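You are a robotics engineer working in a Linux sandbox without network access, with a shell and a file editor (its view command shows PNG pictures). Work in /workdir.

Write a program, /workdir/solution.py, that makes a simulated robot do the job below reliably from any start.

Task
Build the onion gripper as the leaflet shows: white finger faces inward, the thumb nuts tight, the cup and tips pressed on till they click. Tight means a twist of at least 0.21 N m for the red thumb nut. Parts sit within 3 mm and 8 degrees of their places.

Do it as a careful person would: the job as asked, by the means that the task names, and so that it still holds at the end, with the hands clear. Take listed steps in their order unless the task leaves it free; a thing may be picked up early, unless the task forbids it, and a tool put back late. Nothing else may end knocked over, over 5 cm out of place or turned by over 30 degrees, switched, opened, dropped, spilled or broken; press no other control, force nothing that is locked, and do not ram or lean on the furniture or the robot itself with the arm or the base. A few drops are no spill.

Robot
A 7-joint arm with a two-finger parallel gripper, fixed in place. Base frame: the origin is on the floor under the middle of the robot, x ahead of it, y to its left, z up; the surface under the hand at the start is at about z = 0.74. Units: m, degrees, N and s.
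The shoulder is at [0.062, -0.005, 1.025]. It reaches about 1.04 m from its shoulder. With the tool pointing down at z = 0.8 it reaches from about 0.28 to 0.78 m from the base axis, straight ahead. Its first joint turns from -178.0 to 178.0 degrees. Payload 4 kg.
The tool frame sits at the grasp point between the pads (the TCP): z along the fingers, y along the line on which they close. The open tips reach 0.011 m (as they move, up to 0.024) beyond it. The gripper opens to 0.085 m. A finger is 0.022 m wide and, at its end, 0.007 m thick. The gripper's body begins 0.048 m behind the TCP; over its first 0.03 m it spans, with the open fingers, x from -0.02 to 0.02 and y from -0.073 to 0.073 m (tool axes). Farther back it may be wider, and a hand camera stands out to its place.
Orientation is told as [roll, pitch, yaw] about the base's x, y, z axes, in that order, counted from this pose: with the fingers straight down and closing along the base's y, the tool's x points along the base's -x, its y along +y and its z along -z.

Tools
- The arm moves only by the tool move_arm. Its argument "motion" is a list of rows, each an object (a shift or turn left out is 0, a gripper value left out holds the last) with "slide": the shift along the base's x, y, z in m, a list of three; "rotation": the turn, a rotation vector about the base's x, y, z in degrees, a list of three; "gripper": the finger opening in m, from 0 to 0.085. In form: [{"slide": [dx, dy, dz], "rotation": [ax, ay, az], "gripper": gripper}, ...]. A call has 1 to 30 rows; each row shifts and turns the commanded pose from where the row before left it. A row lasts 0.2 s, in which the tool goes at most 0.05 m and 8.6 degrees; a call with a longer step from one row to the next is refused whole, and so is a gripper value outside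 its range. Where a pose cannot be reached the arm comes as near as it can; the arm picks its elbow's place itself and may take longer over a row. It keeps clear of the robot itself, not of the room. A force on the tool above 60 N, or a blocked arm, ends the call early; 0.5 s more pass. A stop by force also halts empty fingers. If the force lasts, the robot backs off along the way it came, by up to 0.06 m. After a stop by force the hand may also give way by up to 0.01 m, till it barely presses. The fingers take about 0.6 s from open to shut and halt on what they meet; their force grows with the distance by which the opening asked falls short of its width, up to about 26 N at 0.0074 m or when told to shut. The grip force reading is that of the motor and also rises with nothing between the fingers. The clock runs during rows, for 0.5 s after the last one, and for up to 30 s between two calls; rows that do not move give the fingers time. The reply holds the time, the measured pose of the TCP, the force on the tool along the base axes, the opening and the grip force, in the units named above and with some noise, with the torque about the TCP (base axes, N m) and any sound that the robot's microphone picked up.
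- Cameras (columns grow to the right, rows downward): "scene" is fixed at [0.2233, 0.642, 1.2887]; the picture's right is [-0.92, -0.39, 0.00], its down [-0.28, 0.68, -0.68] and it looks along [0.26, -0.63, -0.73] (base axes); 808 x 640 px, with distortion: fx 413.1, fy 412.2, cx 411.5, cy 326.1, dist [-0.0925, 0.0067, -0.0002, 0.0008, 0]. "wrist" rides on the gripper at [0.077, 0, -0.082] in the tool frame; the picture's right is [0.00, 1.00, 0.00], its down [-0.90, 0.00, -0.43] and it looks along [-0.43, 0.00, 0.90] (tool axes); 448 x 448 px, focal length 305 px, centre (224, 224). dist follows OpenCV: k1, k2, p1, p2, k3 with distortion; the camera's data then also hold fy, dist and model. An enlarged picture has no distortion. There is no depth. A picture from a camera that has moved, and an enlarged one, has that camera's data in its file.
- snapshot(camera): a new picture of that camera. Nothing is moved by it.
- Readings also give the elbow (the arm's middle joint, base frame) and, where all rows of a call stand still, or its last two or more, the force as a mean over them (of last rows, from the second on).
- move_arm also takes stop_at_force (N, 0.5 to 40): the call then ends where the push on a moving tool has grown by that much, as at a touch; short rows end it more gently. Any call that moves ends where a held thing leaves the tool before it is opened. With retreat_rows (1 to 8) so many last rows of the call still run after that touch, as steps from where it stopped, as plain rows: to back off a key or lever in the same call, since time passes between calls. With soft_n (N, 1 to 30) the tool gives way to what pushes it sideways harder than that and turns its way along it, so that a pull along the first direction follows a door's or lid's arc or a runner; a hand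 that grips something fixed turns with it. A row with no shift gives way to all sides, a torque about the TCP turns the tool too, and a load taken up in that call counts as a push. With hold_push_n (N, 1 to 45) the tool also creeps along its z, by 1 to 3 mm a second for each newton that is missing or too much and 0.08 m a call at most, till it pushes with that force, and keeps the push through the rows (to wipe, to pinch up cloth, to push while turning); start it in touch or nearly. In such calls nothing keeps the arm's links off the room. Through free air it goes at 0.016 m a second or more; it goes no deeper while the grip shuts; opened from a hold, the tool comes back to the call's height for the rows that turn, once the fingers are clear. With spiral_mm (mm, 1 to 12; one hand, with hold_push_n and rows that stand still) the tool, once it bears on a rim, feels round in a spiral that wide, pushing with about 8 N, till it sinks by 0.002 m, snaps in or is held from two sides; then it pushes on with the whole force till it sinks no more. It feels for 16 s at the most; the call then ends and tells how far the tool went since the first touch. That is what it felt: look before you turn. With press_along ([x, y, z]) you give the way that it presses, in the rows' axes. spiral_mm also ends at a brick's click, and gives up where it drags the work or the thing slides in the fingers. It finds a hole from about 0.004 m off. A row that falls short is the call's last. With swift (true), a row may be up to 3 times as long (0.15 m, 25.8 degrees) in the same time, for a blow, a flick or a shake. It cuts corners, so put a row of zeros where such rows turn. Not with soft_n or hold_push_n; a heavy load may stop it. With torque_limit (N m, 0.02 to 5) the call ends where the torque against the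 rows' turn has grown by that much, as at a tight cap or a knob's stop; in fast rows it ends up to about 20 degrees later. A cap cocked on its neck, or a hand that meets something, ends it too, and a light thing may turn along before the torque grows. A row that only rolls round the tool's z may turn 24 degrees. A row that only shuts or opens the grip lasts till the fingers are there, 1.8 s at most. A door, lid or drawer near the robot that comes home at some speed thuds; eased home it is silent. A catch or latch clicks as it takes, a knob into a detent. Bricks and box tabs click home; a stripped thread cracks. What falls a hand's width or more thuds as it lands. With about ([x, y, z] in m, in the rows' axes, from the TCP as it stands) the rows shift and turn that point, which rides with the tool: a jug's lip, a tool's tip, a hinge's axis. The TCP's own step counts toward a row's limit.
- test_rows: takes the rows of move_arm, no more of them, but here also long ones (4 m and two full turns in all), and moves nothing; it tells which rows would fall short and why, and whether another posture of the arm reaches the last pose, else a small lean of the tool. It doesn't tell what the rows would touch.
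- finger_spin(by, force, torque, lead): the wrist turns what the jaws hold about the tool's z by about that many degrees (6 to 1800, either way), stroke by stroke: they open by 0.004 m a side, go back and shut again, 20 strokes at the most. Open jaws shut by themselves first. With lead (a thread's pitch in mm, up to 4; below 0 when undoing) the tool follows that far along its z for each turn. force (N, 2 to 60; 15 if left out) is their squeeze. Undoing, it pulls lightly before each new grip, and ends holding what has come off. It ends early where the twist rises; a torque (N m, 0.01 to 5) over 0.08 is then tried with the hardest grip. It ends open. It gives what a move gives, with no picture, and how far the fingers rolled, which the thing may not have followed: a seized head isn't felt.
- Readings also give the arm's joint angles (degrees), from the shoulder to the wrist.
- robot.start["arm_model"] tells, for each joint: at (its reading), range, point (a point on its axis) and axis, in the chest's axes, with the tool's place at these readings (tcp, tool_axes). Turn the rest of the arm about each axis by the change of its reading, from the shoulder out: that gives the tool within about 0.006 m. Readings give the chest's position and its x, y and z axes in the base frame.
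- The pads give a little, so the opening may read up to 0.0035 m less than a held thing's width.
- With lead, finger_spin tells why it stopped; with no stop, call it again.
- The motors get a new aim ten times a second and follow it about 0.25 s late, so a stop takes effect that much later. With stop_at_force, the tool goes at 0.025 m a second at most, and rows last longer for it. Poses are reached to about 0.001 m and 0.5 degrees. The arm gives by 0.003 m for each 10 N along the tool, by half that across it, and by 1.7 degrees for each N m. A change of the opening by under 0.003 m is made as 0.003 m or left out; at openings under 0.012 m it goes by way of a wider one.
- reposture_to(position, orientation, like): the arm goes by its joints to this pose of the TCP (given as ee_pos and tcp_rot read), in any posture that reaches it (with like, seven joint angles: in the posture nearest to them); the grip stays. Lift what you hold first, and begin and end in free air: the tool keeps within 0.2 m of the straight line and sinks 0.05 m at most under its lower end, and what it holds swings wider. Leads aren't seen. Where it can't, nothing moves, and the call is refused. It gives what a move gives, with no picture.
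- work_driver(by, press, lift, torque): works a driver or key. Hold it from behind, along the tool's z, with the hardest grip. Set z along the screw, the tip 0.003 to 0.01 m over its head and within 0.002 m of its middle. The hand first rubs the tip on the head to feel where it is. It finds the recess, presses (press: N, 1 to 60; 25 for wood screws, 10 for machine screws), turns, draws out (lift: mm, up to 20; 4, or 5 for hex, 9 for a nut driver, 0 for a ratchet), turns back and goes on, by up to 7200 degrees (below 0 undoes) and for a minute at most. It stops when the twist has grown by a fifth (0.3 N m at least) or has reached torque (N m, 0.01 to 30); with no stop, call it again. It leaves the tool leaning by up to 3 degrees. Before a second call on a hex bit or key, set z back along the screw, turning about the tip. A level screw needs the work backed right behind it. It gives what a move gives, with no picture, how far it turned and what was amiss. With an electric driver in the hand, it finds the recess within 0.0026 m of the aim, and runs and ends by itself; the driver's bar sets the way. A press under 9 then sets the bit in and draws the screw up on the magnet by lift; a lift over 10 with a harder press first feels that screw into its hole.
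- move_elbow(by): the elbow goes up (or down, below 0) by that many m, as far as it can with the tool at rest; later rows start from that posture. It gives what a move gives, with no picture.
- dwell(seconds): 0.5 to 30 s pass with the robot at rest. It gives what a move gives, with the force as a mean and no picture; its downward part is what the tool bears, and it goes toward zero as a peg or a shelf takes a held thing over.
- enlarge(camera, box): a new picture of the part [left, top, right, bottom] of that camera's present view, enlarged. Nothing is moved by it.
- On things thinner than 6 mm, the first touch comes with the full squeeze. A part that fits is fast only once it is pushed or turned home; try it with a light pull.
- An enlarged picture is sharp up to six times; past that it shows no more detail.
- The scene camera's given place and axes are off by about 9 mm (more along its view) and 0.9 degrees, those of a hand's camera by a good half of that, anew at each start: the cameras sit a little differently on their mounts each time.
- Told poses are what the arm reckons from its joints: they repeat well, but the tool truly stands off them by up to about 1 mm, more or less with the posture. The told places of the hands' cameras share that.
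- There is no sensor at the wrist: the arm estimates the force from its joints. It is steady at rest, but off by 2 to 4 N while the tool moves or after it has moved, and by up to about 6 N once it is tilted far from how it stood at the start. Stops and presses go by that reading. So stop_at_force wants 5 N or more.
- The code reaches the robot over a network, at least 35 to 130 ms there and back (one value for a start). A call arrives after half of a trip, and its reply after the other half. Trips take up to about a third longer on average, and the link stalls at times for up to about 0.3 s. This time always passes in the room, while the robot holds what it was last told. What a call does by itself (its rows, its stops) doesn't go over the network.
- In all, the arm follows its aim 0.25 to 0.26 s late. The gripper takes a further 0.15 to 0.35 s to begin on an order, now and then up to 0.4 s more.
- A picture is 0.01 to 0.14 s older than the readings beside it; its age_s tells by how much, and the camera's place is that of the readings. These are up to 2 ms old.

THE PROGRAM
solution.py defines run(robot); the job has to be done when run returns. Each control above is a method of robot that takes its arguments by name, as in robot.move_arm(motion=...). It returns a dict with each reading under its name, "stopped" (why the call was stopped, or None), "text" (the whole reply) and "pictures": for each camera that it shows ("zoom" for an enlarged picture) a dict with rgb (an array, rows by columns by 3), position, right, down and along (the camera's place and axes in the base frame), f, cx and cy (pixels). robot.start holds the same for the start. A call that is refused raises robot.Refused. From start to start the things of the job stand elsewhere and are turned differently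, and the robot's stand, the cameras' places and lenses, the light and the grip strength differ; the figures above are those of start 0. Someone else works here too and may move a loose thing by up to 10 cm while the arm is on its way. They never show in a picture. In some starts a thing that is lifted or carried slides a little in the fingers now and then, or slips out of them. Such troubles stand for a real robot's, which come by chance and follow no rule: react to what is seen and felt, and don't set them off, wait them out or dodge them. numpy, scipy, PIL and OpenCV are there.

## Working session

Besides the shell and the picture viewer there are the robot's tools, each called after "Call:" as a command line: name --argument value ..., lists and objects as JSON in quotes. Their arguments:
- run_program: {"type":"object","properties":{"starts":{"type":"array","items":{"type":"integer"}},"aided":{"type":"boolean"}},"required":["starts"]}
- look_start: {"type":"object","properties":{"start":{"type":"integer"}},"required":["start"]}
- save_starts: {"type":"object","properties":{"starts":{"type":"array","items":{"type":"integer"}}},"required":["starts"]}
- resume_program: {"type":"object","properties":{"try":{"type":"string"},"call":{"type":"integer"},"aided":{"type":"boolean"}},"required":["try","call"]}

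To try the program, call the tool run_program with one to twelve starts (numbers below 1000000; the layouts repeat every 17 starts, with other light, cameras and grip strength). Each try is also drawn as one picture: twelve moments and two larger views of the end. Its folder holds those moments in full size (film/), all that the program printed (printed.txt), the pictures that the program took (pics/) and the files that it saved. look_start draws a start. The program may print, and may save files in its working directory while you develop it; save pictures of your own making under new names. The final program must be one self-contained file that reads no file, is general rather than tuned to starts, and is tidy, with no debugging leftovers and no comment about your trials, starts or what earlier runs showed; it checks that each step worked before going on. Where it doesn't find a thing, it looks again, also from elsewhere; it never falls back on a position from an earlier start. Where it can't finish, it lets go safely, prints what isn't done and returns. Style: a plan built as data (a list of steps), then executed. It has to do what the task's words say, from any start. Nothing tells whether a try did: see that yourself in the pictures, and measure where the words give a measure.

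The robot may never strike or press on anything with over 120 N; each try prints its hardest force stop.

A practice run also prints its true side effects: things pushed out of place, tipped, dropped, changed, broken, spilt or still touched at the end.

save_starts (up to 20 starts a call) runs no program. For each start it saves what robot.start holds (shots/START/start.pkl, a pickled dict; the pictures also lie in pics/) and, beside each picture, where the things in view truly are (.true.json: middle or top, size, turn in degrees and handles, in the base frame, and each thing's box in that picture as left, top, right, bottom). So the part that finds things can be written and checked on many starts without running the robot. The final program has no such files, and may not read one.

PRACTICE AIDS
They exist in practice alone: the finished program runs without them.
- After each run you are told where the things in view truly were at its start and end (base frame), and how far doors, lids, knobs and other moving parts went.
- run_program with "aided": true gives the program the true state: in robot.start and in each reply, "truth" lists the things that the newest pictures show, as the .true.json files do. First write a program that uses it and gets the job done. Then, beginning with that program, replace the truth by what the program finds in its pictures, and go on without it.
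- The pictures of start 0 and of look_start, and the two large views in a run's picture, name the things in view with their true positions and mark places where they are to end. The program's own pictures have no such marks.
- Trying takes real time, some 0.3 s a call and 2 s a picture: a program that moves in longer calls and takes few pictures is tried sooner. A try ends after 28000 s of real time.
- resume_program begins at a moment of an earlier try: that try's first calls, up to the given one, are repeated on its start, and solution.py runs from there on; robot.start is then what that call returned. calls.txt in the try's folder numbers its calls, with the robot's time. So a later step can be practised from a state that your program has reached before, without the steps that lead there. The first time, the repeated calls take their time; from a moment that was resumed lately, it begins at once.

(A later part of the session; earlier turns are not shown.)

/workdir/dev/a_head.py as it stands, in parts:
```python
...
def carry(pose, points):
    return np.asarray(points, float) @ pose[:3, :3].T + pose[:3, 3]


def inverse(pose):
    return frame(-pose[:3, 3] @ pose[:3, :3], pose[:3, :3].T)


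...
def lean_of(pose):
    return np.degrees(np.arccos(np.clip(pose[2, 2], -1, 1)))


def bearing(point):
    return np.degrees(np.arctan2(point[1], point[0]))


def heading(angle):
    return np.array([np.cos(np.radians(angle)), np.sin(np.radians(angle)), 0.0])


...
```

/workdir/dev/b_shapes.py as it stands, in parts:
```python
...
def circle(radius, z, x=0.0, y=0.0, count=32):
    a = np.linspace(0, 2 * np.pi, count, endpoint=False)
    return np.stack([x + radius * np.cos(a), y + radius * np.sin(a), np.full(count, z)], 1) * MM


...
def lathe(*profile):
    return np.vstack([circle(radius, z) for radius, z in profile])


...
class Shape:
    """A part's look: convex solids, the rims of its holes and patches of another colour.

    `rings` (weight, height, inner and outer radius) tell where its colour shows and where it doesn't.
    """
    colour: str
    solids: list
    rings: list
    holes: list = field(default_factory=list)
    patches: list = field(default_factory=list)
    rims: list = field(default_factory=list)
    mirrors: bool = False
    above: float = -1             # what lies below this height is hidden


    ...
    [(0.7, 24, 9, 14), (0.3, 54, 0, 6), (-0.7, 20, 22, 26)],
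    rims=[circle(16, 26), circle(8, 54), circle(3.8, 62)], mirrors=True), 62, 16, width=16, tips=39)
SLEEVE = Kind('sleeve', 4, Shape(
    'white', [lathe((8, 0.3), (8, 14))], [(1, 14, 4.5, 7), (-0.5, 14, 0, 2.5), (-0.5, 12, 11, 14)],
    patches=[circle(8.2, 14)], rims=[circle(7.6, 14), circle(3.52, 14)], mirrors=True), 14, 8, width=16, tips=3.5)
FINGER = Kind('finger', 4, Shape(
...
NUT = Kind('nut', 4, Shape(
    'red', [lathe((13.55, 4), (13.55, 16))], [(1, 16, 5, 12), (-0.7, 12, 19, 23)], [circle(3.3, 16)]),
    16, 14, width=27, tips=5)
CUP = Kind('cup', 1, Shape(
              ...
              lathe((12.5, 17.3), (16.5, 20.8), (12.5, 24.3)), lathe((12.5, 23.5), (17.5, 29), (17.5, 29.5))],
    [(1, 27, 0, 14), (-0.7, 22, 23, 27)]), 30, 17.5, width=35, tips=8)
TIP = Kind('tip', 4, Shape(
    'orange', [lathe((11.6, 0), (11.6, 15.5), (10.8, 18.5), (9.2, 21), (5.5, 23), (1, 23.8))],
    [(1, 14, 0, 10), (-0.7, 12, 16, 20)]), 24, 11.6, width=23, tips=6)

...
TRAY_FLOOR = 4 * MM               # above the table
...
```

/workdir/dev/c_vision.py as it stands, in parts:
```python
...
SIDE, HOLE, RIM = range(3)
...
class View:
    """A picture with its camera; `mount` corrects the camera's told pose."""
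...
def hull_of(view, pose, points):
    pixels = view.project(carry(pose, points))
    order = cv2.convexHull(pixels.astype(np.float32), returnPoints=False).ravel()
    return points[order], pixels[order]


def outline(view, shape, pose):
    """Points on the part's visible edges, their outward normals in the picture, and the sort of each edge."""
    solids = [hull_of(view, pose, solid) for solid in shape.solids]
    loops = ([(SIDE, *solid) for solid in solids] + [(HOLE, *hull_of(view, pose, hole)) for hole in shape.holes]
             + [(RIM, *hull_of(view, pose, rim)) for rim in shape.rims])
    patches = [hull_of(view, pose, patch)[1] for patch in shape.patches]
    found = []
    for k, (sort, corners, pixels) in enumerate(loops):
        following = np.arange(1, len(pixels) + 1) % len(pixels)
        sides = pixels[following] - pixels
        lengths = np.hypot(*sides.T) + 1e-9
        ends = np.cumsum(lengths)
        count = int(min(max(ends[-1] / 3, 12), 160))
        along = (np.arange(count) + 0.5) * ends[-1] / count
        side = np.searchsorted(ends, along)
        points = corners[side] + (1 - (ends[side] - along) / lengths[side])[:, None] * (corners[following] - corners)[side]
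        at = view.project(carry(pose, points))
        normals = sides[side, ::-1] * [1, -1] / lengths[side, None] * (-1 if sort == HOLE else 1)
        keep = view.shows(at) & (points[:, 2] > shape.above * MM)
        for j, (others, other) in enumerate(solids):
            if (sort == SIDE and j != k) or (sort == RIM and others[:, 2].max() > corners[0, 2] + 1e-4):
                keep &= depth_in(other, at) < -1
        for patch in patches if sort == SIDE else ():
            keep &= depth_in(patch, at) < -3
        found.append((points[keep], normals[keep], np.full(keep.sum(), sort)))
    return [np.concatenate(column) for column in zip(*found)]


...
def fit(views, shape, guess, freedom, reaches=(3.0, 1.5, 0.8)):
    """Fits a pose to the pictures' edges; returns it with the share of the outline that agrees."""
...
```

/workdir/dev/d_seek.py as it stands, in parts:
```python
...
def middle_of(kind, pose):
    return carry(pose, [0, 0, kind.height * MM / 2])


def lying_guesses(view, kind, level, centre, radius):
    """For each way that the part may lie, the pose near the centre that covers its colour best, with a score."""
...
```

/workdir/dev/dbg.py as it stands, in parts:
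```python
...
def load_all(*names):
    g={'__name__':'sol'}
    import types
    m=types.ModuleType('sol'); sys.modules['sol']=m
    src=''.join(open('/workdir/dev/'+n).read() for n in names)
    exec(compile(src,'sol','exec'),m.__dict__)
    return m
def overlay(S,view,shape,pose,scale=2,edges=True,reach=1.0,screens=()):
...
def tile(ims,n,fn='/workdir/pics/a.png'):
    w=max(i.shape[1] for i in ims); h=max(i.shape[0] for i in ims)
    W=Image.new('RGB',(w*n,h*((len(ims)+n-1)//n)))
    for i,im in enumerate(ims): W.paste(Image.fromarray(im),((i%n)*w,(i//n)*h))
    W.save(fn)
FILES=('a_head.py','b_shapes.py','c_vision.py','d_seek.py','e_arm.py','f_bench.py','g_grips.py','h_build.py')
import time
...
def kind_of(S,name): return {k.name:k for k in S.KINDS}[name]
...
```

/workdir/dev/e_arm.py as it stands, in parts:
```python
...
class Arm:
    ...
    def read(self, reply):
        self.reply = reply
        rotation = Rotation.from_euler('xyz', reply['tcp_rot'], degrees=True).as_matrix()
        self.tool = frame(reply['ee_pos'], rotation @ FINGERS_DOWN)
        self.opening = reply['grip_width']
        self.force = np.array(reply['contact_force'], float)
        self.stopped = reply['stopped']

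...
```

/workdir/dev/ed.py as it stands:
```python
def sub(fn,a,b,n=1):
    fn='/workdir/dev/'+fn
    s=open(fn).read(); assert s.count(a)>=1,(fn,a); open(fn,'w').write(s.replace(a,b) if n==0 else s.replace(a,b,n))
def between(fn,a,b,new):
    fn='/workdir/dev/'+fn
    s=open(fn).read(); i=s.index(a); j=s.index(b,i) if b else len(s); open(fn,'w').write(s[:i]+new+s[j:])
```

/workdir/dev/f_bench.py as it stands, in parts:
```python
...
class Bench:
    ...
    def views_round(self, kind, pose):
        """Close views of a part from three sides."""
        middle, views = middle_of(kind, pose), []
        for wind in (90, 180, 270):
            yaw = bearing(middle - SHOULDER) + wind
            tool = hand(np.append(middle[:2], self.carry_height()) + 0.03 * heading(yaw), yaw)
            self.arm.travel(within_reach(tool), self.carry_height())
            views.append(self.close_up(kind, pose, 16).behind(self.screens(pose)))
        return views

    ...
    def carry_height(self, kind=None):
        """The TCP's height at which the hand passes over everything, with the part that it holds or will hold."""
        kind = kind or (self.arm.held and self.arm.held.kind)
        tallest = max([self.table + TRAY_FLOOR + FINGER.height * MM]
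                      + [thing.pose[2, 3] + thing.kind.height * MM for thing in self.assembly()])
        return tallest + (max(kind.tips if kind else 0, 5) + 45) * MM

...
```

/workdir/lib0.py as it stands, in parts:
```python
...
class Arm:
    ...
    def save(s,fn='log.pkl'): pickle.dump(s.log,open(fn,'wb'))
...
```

Call:
resume_program --try "023_start0" --call 226

```text
start 0: the program ran to its end; ended at 368 s after 76 calls; force stops 0; side effects: none; picture: runs/024_start0/film.png
truly, at the start (base frame, m): gripper palm middle [0.466, 0.235, 0.774], turned -60.0 degrees; bellows finger middle [0.314, 0.528, 0.791], turned 67.0 degrees; bellows finger middle [0.218, 0.472, 0.791], turned -65.0 degrees; bellows finger middle [0.34, 0.473, 0.791], turned -40.0 degrees; bellows finger middle [0.387, 0.433, 0.791], turned -40.0 degrees; spacer sleeve middle [0.551, 0.111, 0.751], turned -45.0 degrees; spacer sleeve middle [0.595, 0.067, 0.751], turned -45.0 degrees; spacer sleeve middle [0.622, 0.039, 0.751], turned -150.0 degrees; spacer sleeve middle [0.683, -0.021, 0.751], turned -45.0 degrees; suction stem middle [0.301, 0.589, 0.771], turned -46.0 degrees; clamp plate middle [0.705, 0.133, 0.761], turned -45.0 degrees; red thumb nut middle [0.511, 0.069, 0.752], turned -45.0 degrees; finger tip middle [0.276, 0.455, 0.756], turned 131.0 degrees; red thumb nut middle [0.554, 0.026, 0.752], turned -45.0 degrees; finger tip middle [0.194, 0.52, 0.756], turned -85.0 degrees; red thumb nut middle [0.598, -0.018, 0.752], turned -45.0 degrees
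truly, at the end (base frame, m): gripper palm middle [0.466, 0.235, 0.774], turned -60.0 degrees; bellows finger middle [0.313, 0.525, 0.791], turned 83.0 degrees; bellows finger middle [0.218, 0.472, 0.791], turned -65.0 degrees; bellows finger middle [0.353, 0.448, 0.791], turned -40.0 degrees; bellows finger middle [0.387, 0.426, 0.755], turned -63.0 degrees; spacer sleeve middle [0.551, 0.111, 0.751], turned -45.0 degrees; suction stem middle [0.368, 0.625, 0.754], turned -83.0 degrees; clamp plate middle [0.705, 0.133, 0.761], turned -45.0 degrees; red thumb nut middle [0.502, 0.098, 0.753], turned -69.0 degrees; finger tip middle [0.276, 0.455, 0.756], turned 131.0 degrees; red thumb nut middle [0.554, 0.026, 0.752], turned -45.0 degrees; finger tip middle [0.194, 0.52, 0.756], turned -85.0 degrees; finger tip middle [0.303, 0.404, 0.755], turned 14.0 degrees; finger tip middle [0.297, 0.327, 0.756], turned -40.0 degrees; suction cup middle [0.384, 0.385, 0.764], turned -105.0 degrees; finger tray middle [0.271, 0.44, 0.746], turned -40.0 degrees
```

```bash
cd /workdir/dev; cat ../runs/024_start0/notes.txt; python - <<'E'
import sys; sys.path.insert(0,'/workdir/dev')
from dbg import *
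import numpy as np
out=pickle.load(open('../runs/024_start0/views.pkl','rb'))
ims=[(np.clip(v['rgb']*(0.6+0.4*v['open'][...,None]),0,1)*255).astype(np.uint8) for o in out[:8] for v in o[3]]
tile(ims,6)
im=Image.open('/workdir/pics/a.png'); im.resize((im.width*2//3,im.height*2//3)).save('/workdir/pics/a.png')
E
```

```text
[228 247s] stem [(0.88, 90, 90), (0.8, 0, 0), (0.8, 180, 0), (0.77, 90, 75)] [0.3695     0.6265     0.76016365]
[237 261s] finger [(0.92, 90, -150), (0.91, 90, -150), (0.69, 90, 30), (0.66, 90, 30)] [0.39       0.426      0.76016365]
[246 275s] tip [(0.96, 0, 0), (0.96, 180, 0), (0.89, 90, -75), (0.88, 90, -90)] [0.303      0.404      0.75616365]
[254 288s] cup [(0.98, 0, 0), (0.98, 180, 0), (0.95, 90, -60), (0.94, 90, 120)] [0.3855     0.386      0.75916365]
[262 301s] tip [(0.94, 0, 0), (0.94, 180, 0), (0.79, 90, 180), (0.79, 90, -165)] [0.297      0.326      0.75616365]
[270 316s] nut [(0.86, 0, 0), (0.86, 180, 0), (0.85, 90, 60), (0.84, 90, -120)] [ 0.653      -0.0715      0.74816365]
[279 330s] nut [(0.85, 0, 0), (0.85, 180, 0), (0.81, 90, -60), (0.81, 90, -30)] [0.585      0.009      0.74816365]
[287 342s] sleeve [(0.35, 0, 0), (0.35, 180, 0), (0.34, 90, 0), (0.34, 90, 180)] [0.6445     0.025      0.75086365]
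[296 357s] finger [(0.71, 0, 0), (0.71, 0, 0), (0.69, 0, 0), (0.69, 0, 0)] [0.3555     0.451      0.79116365]
```

View /workdir/pics/a.png

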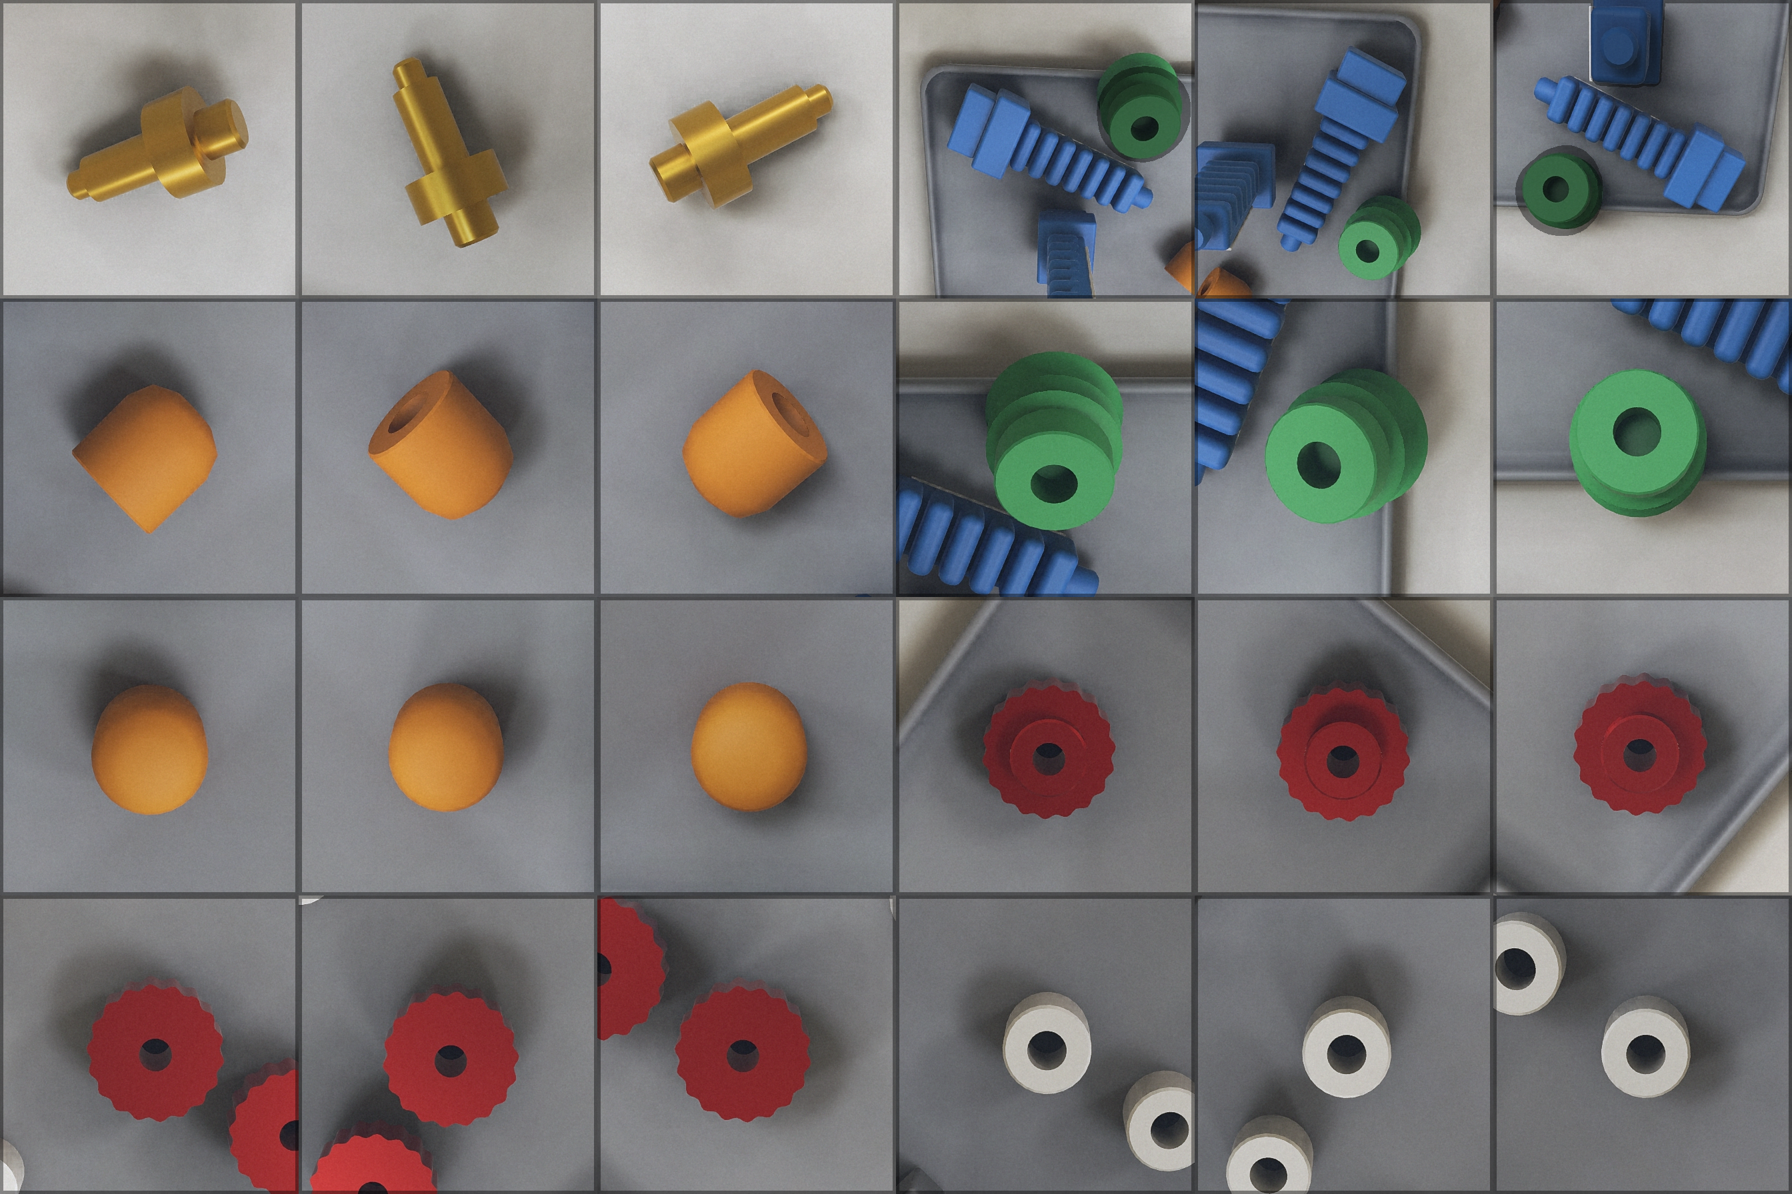

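```bash
cd /workdir/dev; python - <<'E'
from ed import *
sub('b_shapes.py','''    `rings` (weight''','''    Holes and rims face up, but for those at the foot.
    `rings` (weight''')
sub('b_shapes.py',"rims=[circle(16, 26), circle(8, 54), circle(3.8, 62)]","rims=[circle(16, 26), circle(8, 54), circle(3.8, 62), circle(6.5, 0)]")
sub('b_shapes.py',"patches=[circle(8.2, 14)], rims=[circle(7.6, 14), circle(3.52, 14)], mirrors=True)","patches=[circle(8.2, 14)], rims=[circle(radius, z) for radius in (7.6, 3.52) for z in (0, 14)], mirrors=True)")
sub('b_shapes.py',"""    'red', [lathe((13.55, 4), (13.55, 16))], [(1, 16, 5, 12), (-0.7, 12, 19, 23)], [circle(3.3, 16)]),
""","""    'red', [lathe((8, 0), (8, 4)), lathe((13.55, 4), (13.55, 16))], [(1, 16, 5, 12), (-0.7, 12, 19, 23)],
    [circle(3.3, 16), circle(3.3, 0)], rims=[circle(8, 0)]),
""")
sub('b_shapes.py',"[(1, 27, 0, 14), (-0.7, 22, 23, 27)])","[(1, 27, 0, 14), (-0.7, 22, 23, 27)], [circle(5.5, 0)], rims=[circle(14, 0)])")
sub('b_shapes.py',"[(1, 14, 0, 10), (-0.7, 12, 16, 20)])","[(1, 14, 0, 10), (-0.7, 12, 16, 20)], [circle(5.4, 0)])")
sub('c_vision.py','''    loops = ([(SIDE, *solid) for solid in solids] + [(HOLE, *hull_of(view, pose, hole)) for hole in shape.holes]
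             + [(RIM, *hull_of(view, pose, rim)) for rim in shape.rims])
    patches = [hull_of(view, pose, patch)[1] for patch in shape.patches]
''','''    eye = carry(inverse(pose), view.pose[:3, 3])

    def facing(rings):
        return [hull_of(view, pose, ring) for ring in rings
                if (eye[2] - ring[0, 2]) * (1 if ring[0, 2] else -1) > 0.2 * np.linalg.norm(eye)]

    loops = ([(SIDE, *solid) for solid in solids] + [(HOLE, *hole) for hole in facing(shape.holes)]
             + [(RIM, *rim) for rim in facing(shape.rims)])
    patches = [hull_of(view, pose, patch)[1] for patch in shape.patches]
''')
sub('c_vision.py',"(sort == RIM and others[:, 2].max() > corners[0, 2] + 1e-4)","(sort == RIM and 0 < corners[0, 2] < others[:, 2].max() - 1e-4)")
sub('f_bench.py',"self.carry_height()) + 0.03 * heading(yaw), yaw)","self.carry_height()) - 0.05 * heading(yaw), yaw)")
s=open('d_seek.py').read().rstrip('\n')+'''


def fit_lying(views, kind, guesses):
    """The part's pose, however it lies, from the guess that fits best; with the agreement."""
    freedom = [8, 8, 8, 20, 20, 20 if kind.period else 0]
    for reaches, keep in (((7, 4), 8), ((3, 1.5, 0.8), 1)):
        fits = [fit(views, kind.shape, guess, freedom, reaches) for guess in guesses]
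        fits = sorted(fits, key=lambda result: -result[1])[:keep]
        guesses = [pose for pose, _ in fits]
    return fits[0]

'''
open('d_seek.py','w').write(s)
E
cat > t17.py <<'E'
import sys; sys.path.insert(0,'/workdir/dev')
from dbg import *
S=load_all(*FILES)
from sol import *
def V(d):
    v=View.__new__(View); v.__dict__.update(d); return v
ims=[]
for name,c,wide,vs,loose,table in pickle.load(open(sys.argv[1],'rb')):
    kind=kind_of(S,name); t0=time.time()
    G=lying_guesses(V(wide),kind,table+TRAY_FLOOR,c,0.025); views=[V(v) for v in vs]
    pose,q=fit_lying(views,kind,[p for s,p in G])
    t=time.time()-t0
    alt=[fit(views,kind.shape,p,[8,8,8,20,20,20 if kind.period else 0],(7,4,3,1.5,0.8)) for s,p in G if lean_of(p) in (0,180)]
    print(name,'q %.2f'%q,'mid',np.round(middle_of(kind,pose)*1000,1),'tilt %.1f dir %.0f'%(lean_of(pose),bearing(pose[:3,2])),'low %.1f'%((carry(pose,np.vstack(kind.shape.solids))[:,2].min()-table)*1000),'%.1fs'%t,'alt',[(round(lean_of(p)),round(float(a),2)) for p,a in alt][:3])
    ims+=[overlay(S,v,kind.shape,pose,1) for v in views[:2]]
tile(ims,6)
im=Image.open('/workdir/pics/a.png'); im.resize((im.width*2//3,im.height*2//3)).save('/workdir/pics/a.png')
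E
python t17.py ../runs/024_start0/views.pkl
```

```text
stem q 0.95 mid [369.3 625.2 754.5] tilt 105.3 dir 88 low 0.2 2.9s alt [(4, 0.41), (172, 0.36)]
finger q 0.76 mid [387.6 426.  755. ] tilt 95.1 dir -153 low 3.9 4.3s alt [(11, 0.33), (4, 0.11), (11, 0.15)]
tip q 0.95 mid [303.7 403.6 755.3] tilt 98.2 dir -78 low 3.1 2.2s alt [(20, 0.53), (161, 0.39)]
cup q 0.56 mid [385.2 385.3 765.7] tilt 163.4 dir -39 low 6.6 3.7s alt [(9, 0.45), (162, 0.65)]
tip q 1.00 mid [297.4 326.5 756.6] tilt 0.1 dir 123 low 4.5 2.3s alt [(0, 1.0), (180, 0.66)]
nut q 0.79 mid [653.  -70.6 751.8] tilt 179.0 dir 176 low 3.4 2.7s alt [(7, 0.52), (179, 0.79)]
nut q 0.70 mid [583.8   9.1 752.9] tilt 6.4 dir 3 low 3.9 2.7s alt [(6, 0.7), (173, 0.41)]
sleeve q 0.88 mid [645.5  25.2 751.8] tilt 0.6 dir -180 low 4.8 2.0s alt [(1, 0.88), (146, 0.54)]
finger q 0.88 mid [353.9 447.4 791.1] tilt 0.9 dir -128 low 3.8 4.8s alt [(1, 0.88), (1, 0.88), (1, 0.44)]
```

View /workdir/pics/a.png

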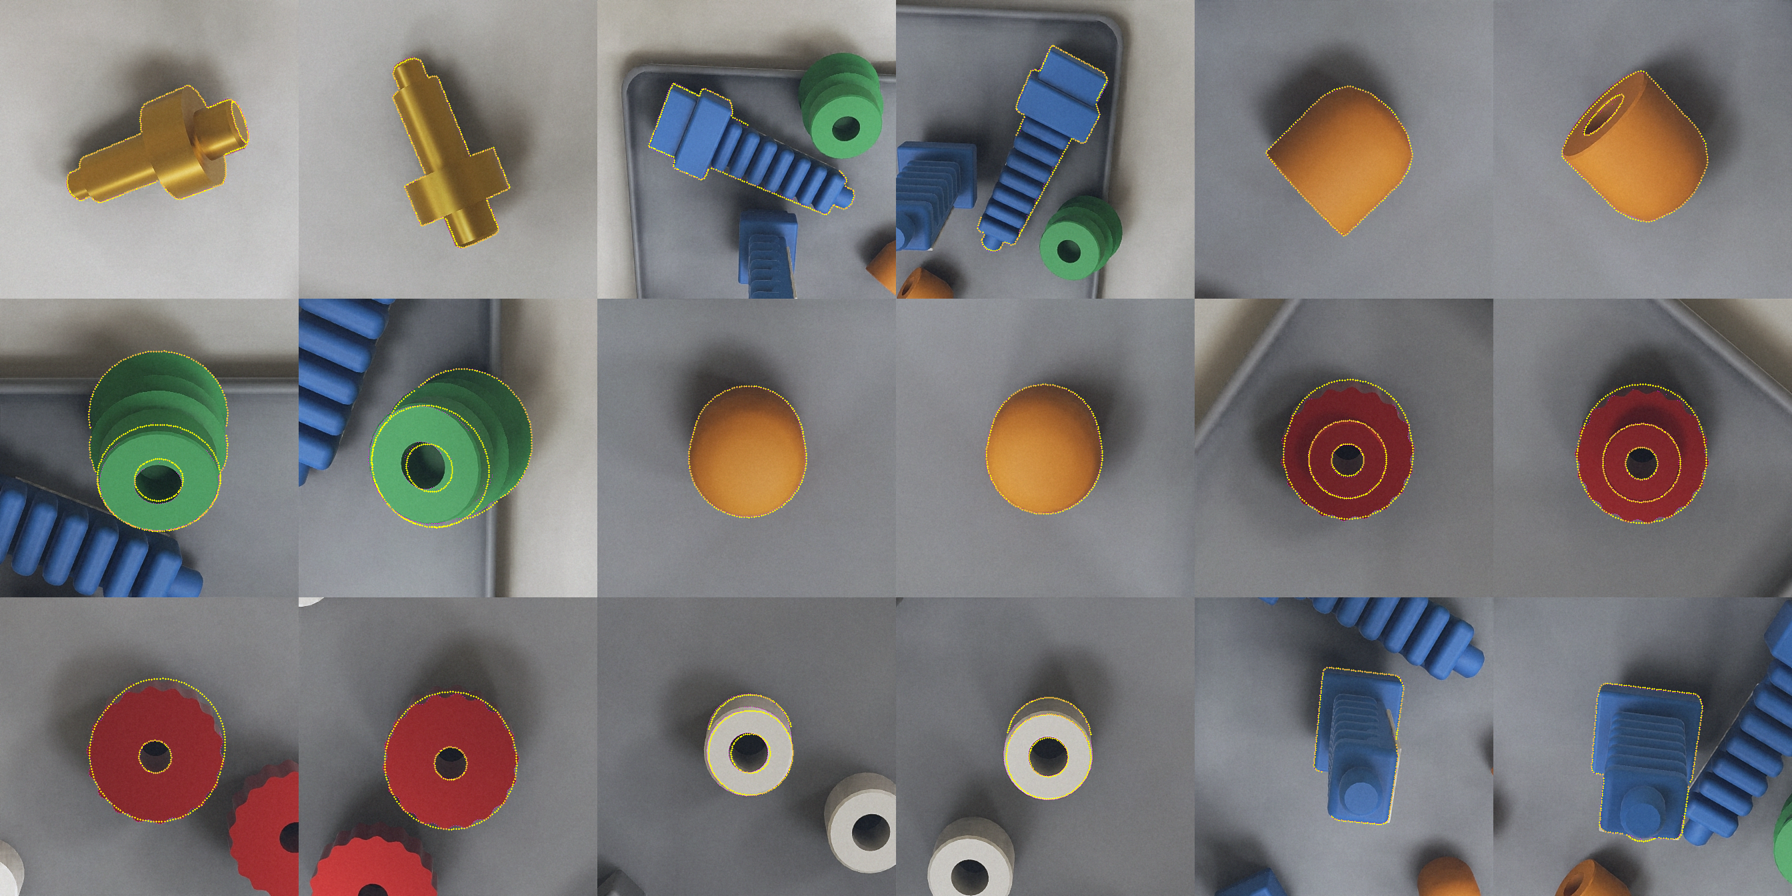

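```bash
cd /workdir/dev; python - <<'E'
import json,glob,collections
N=collections.Counter()
for f in glob.glob('/workdir/shots/*/pics/*.true.json'):
    for t in json.load(open(f))['things']:
        N[t['name']]+=1
        if 'leaf' in t['name'] or 'tray' in t['name'] or 'card' in t['name']: print(f.split('/')[3],{k:v for k,v in t.items() if k!='box'})
print(N)
E
grep -l -i leaflet ../runs/*/printed.txt | head -2; python - <<'E'
import sys; sys.path.insert(0,'/workdir/dev')
from dbg import *
import numpy as np
ims=[np.array(Image.open('/workdir/shots/%d/pics/000_scene.png'%s).convert('RGB').resize((606,480))) for s in (2,4,14,15,16,10)]
tile(ims,3)
E
```

```text
Counter({'bellows finger': 136, 'spacer sleeve': 128, 'red thumb nut': 104, 'finger tip': 72, 'gripper palm': 34, 'suction stem': 34, 'clamp plate': 34, 'suction cup': 2})
```

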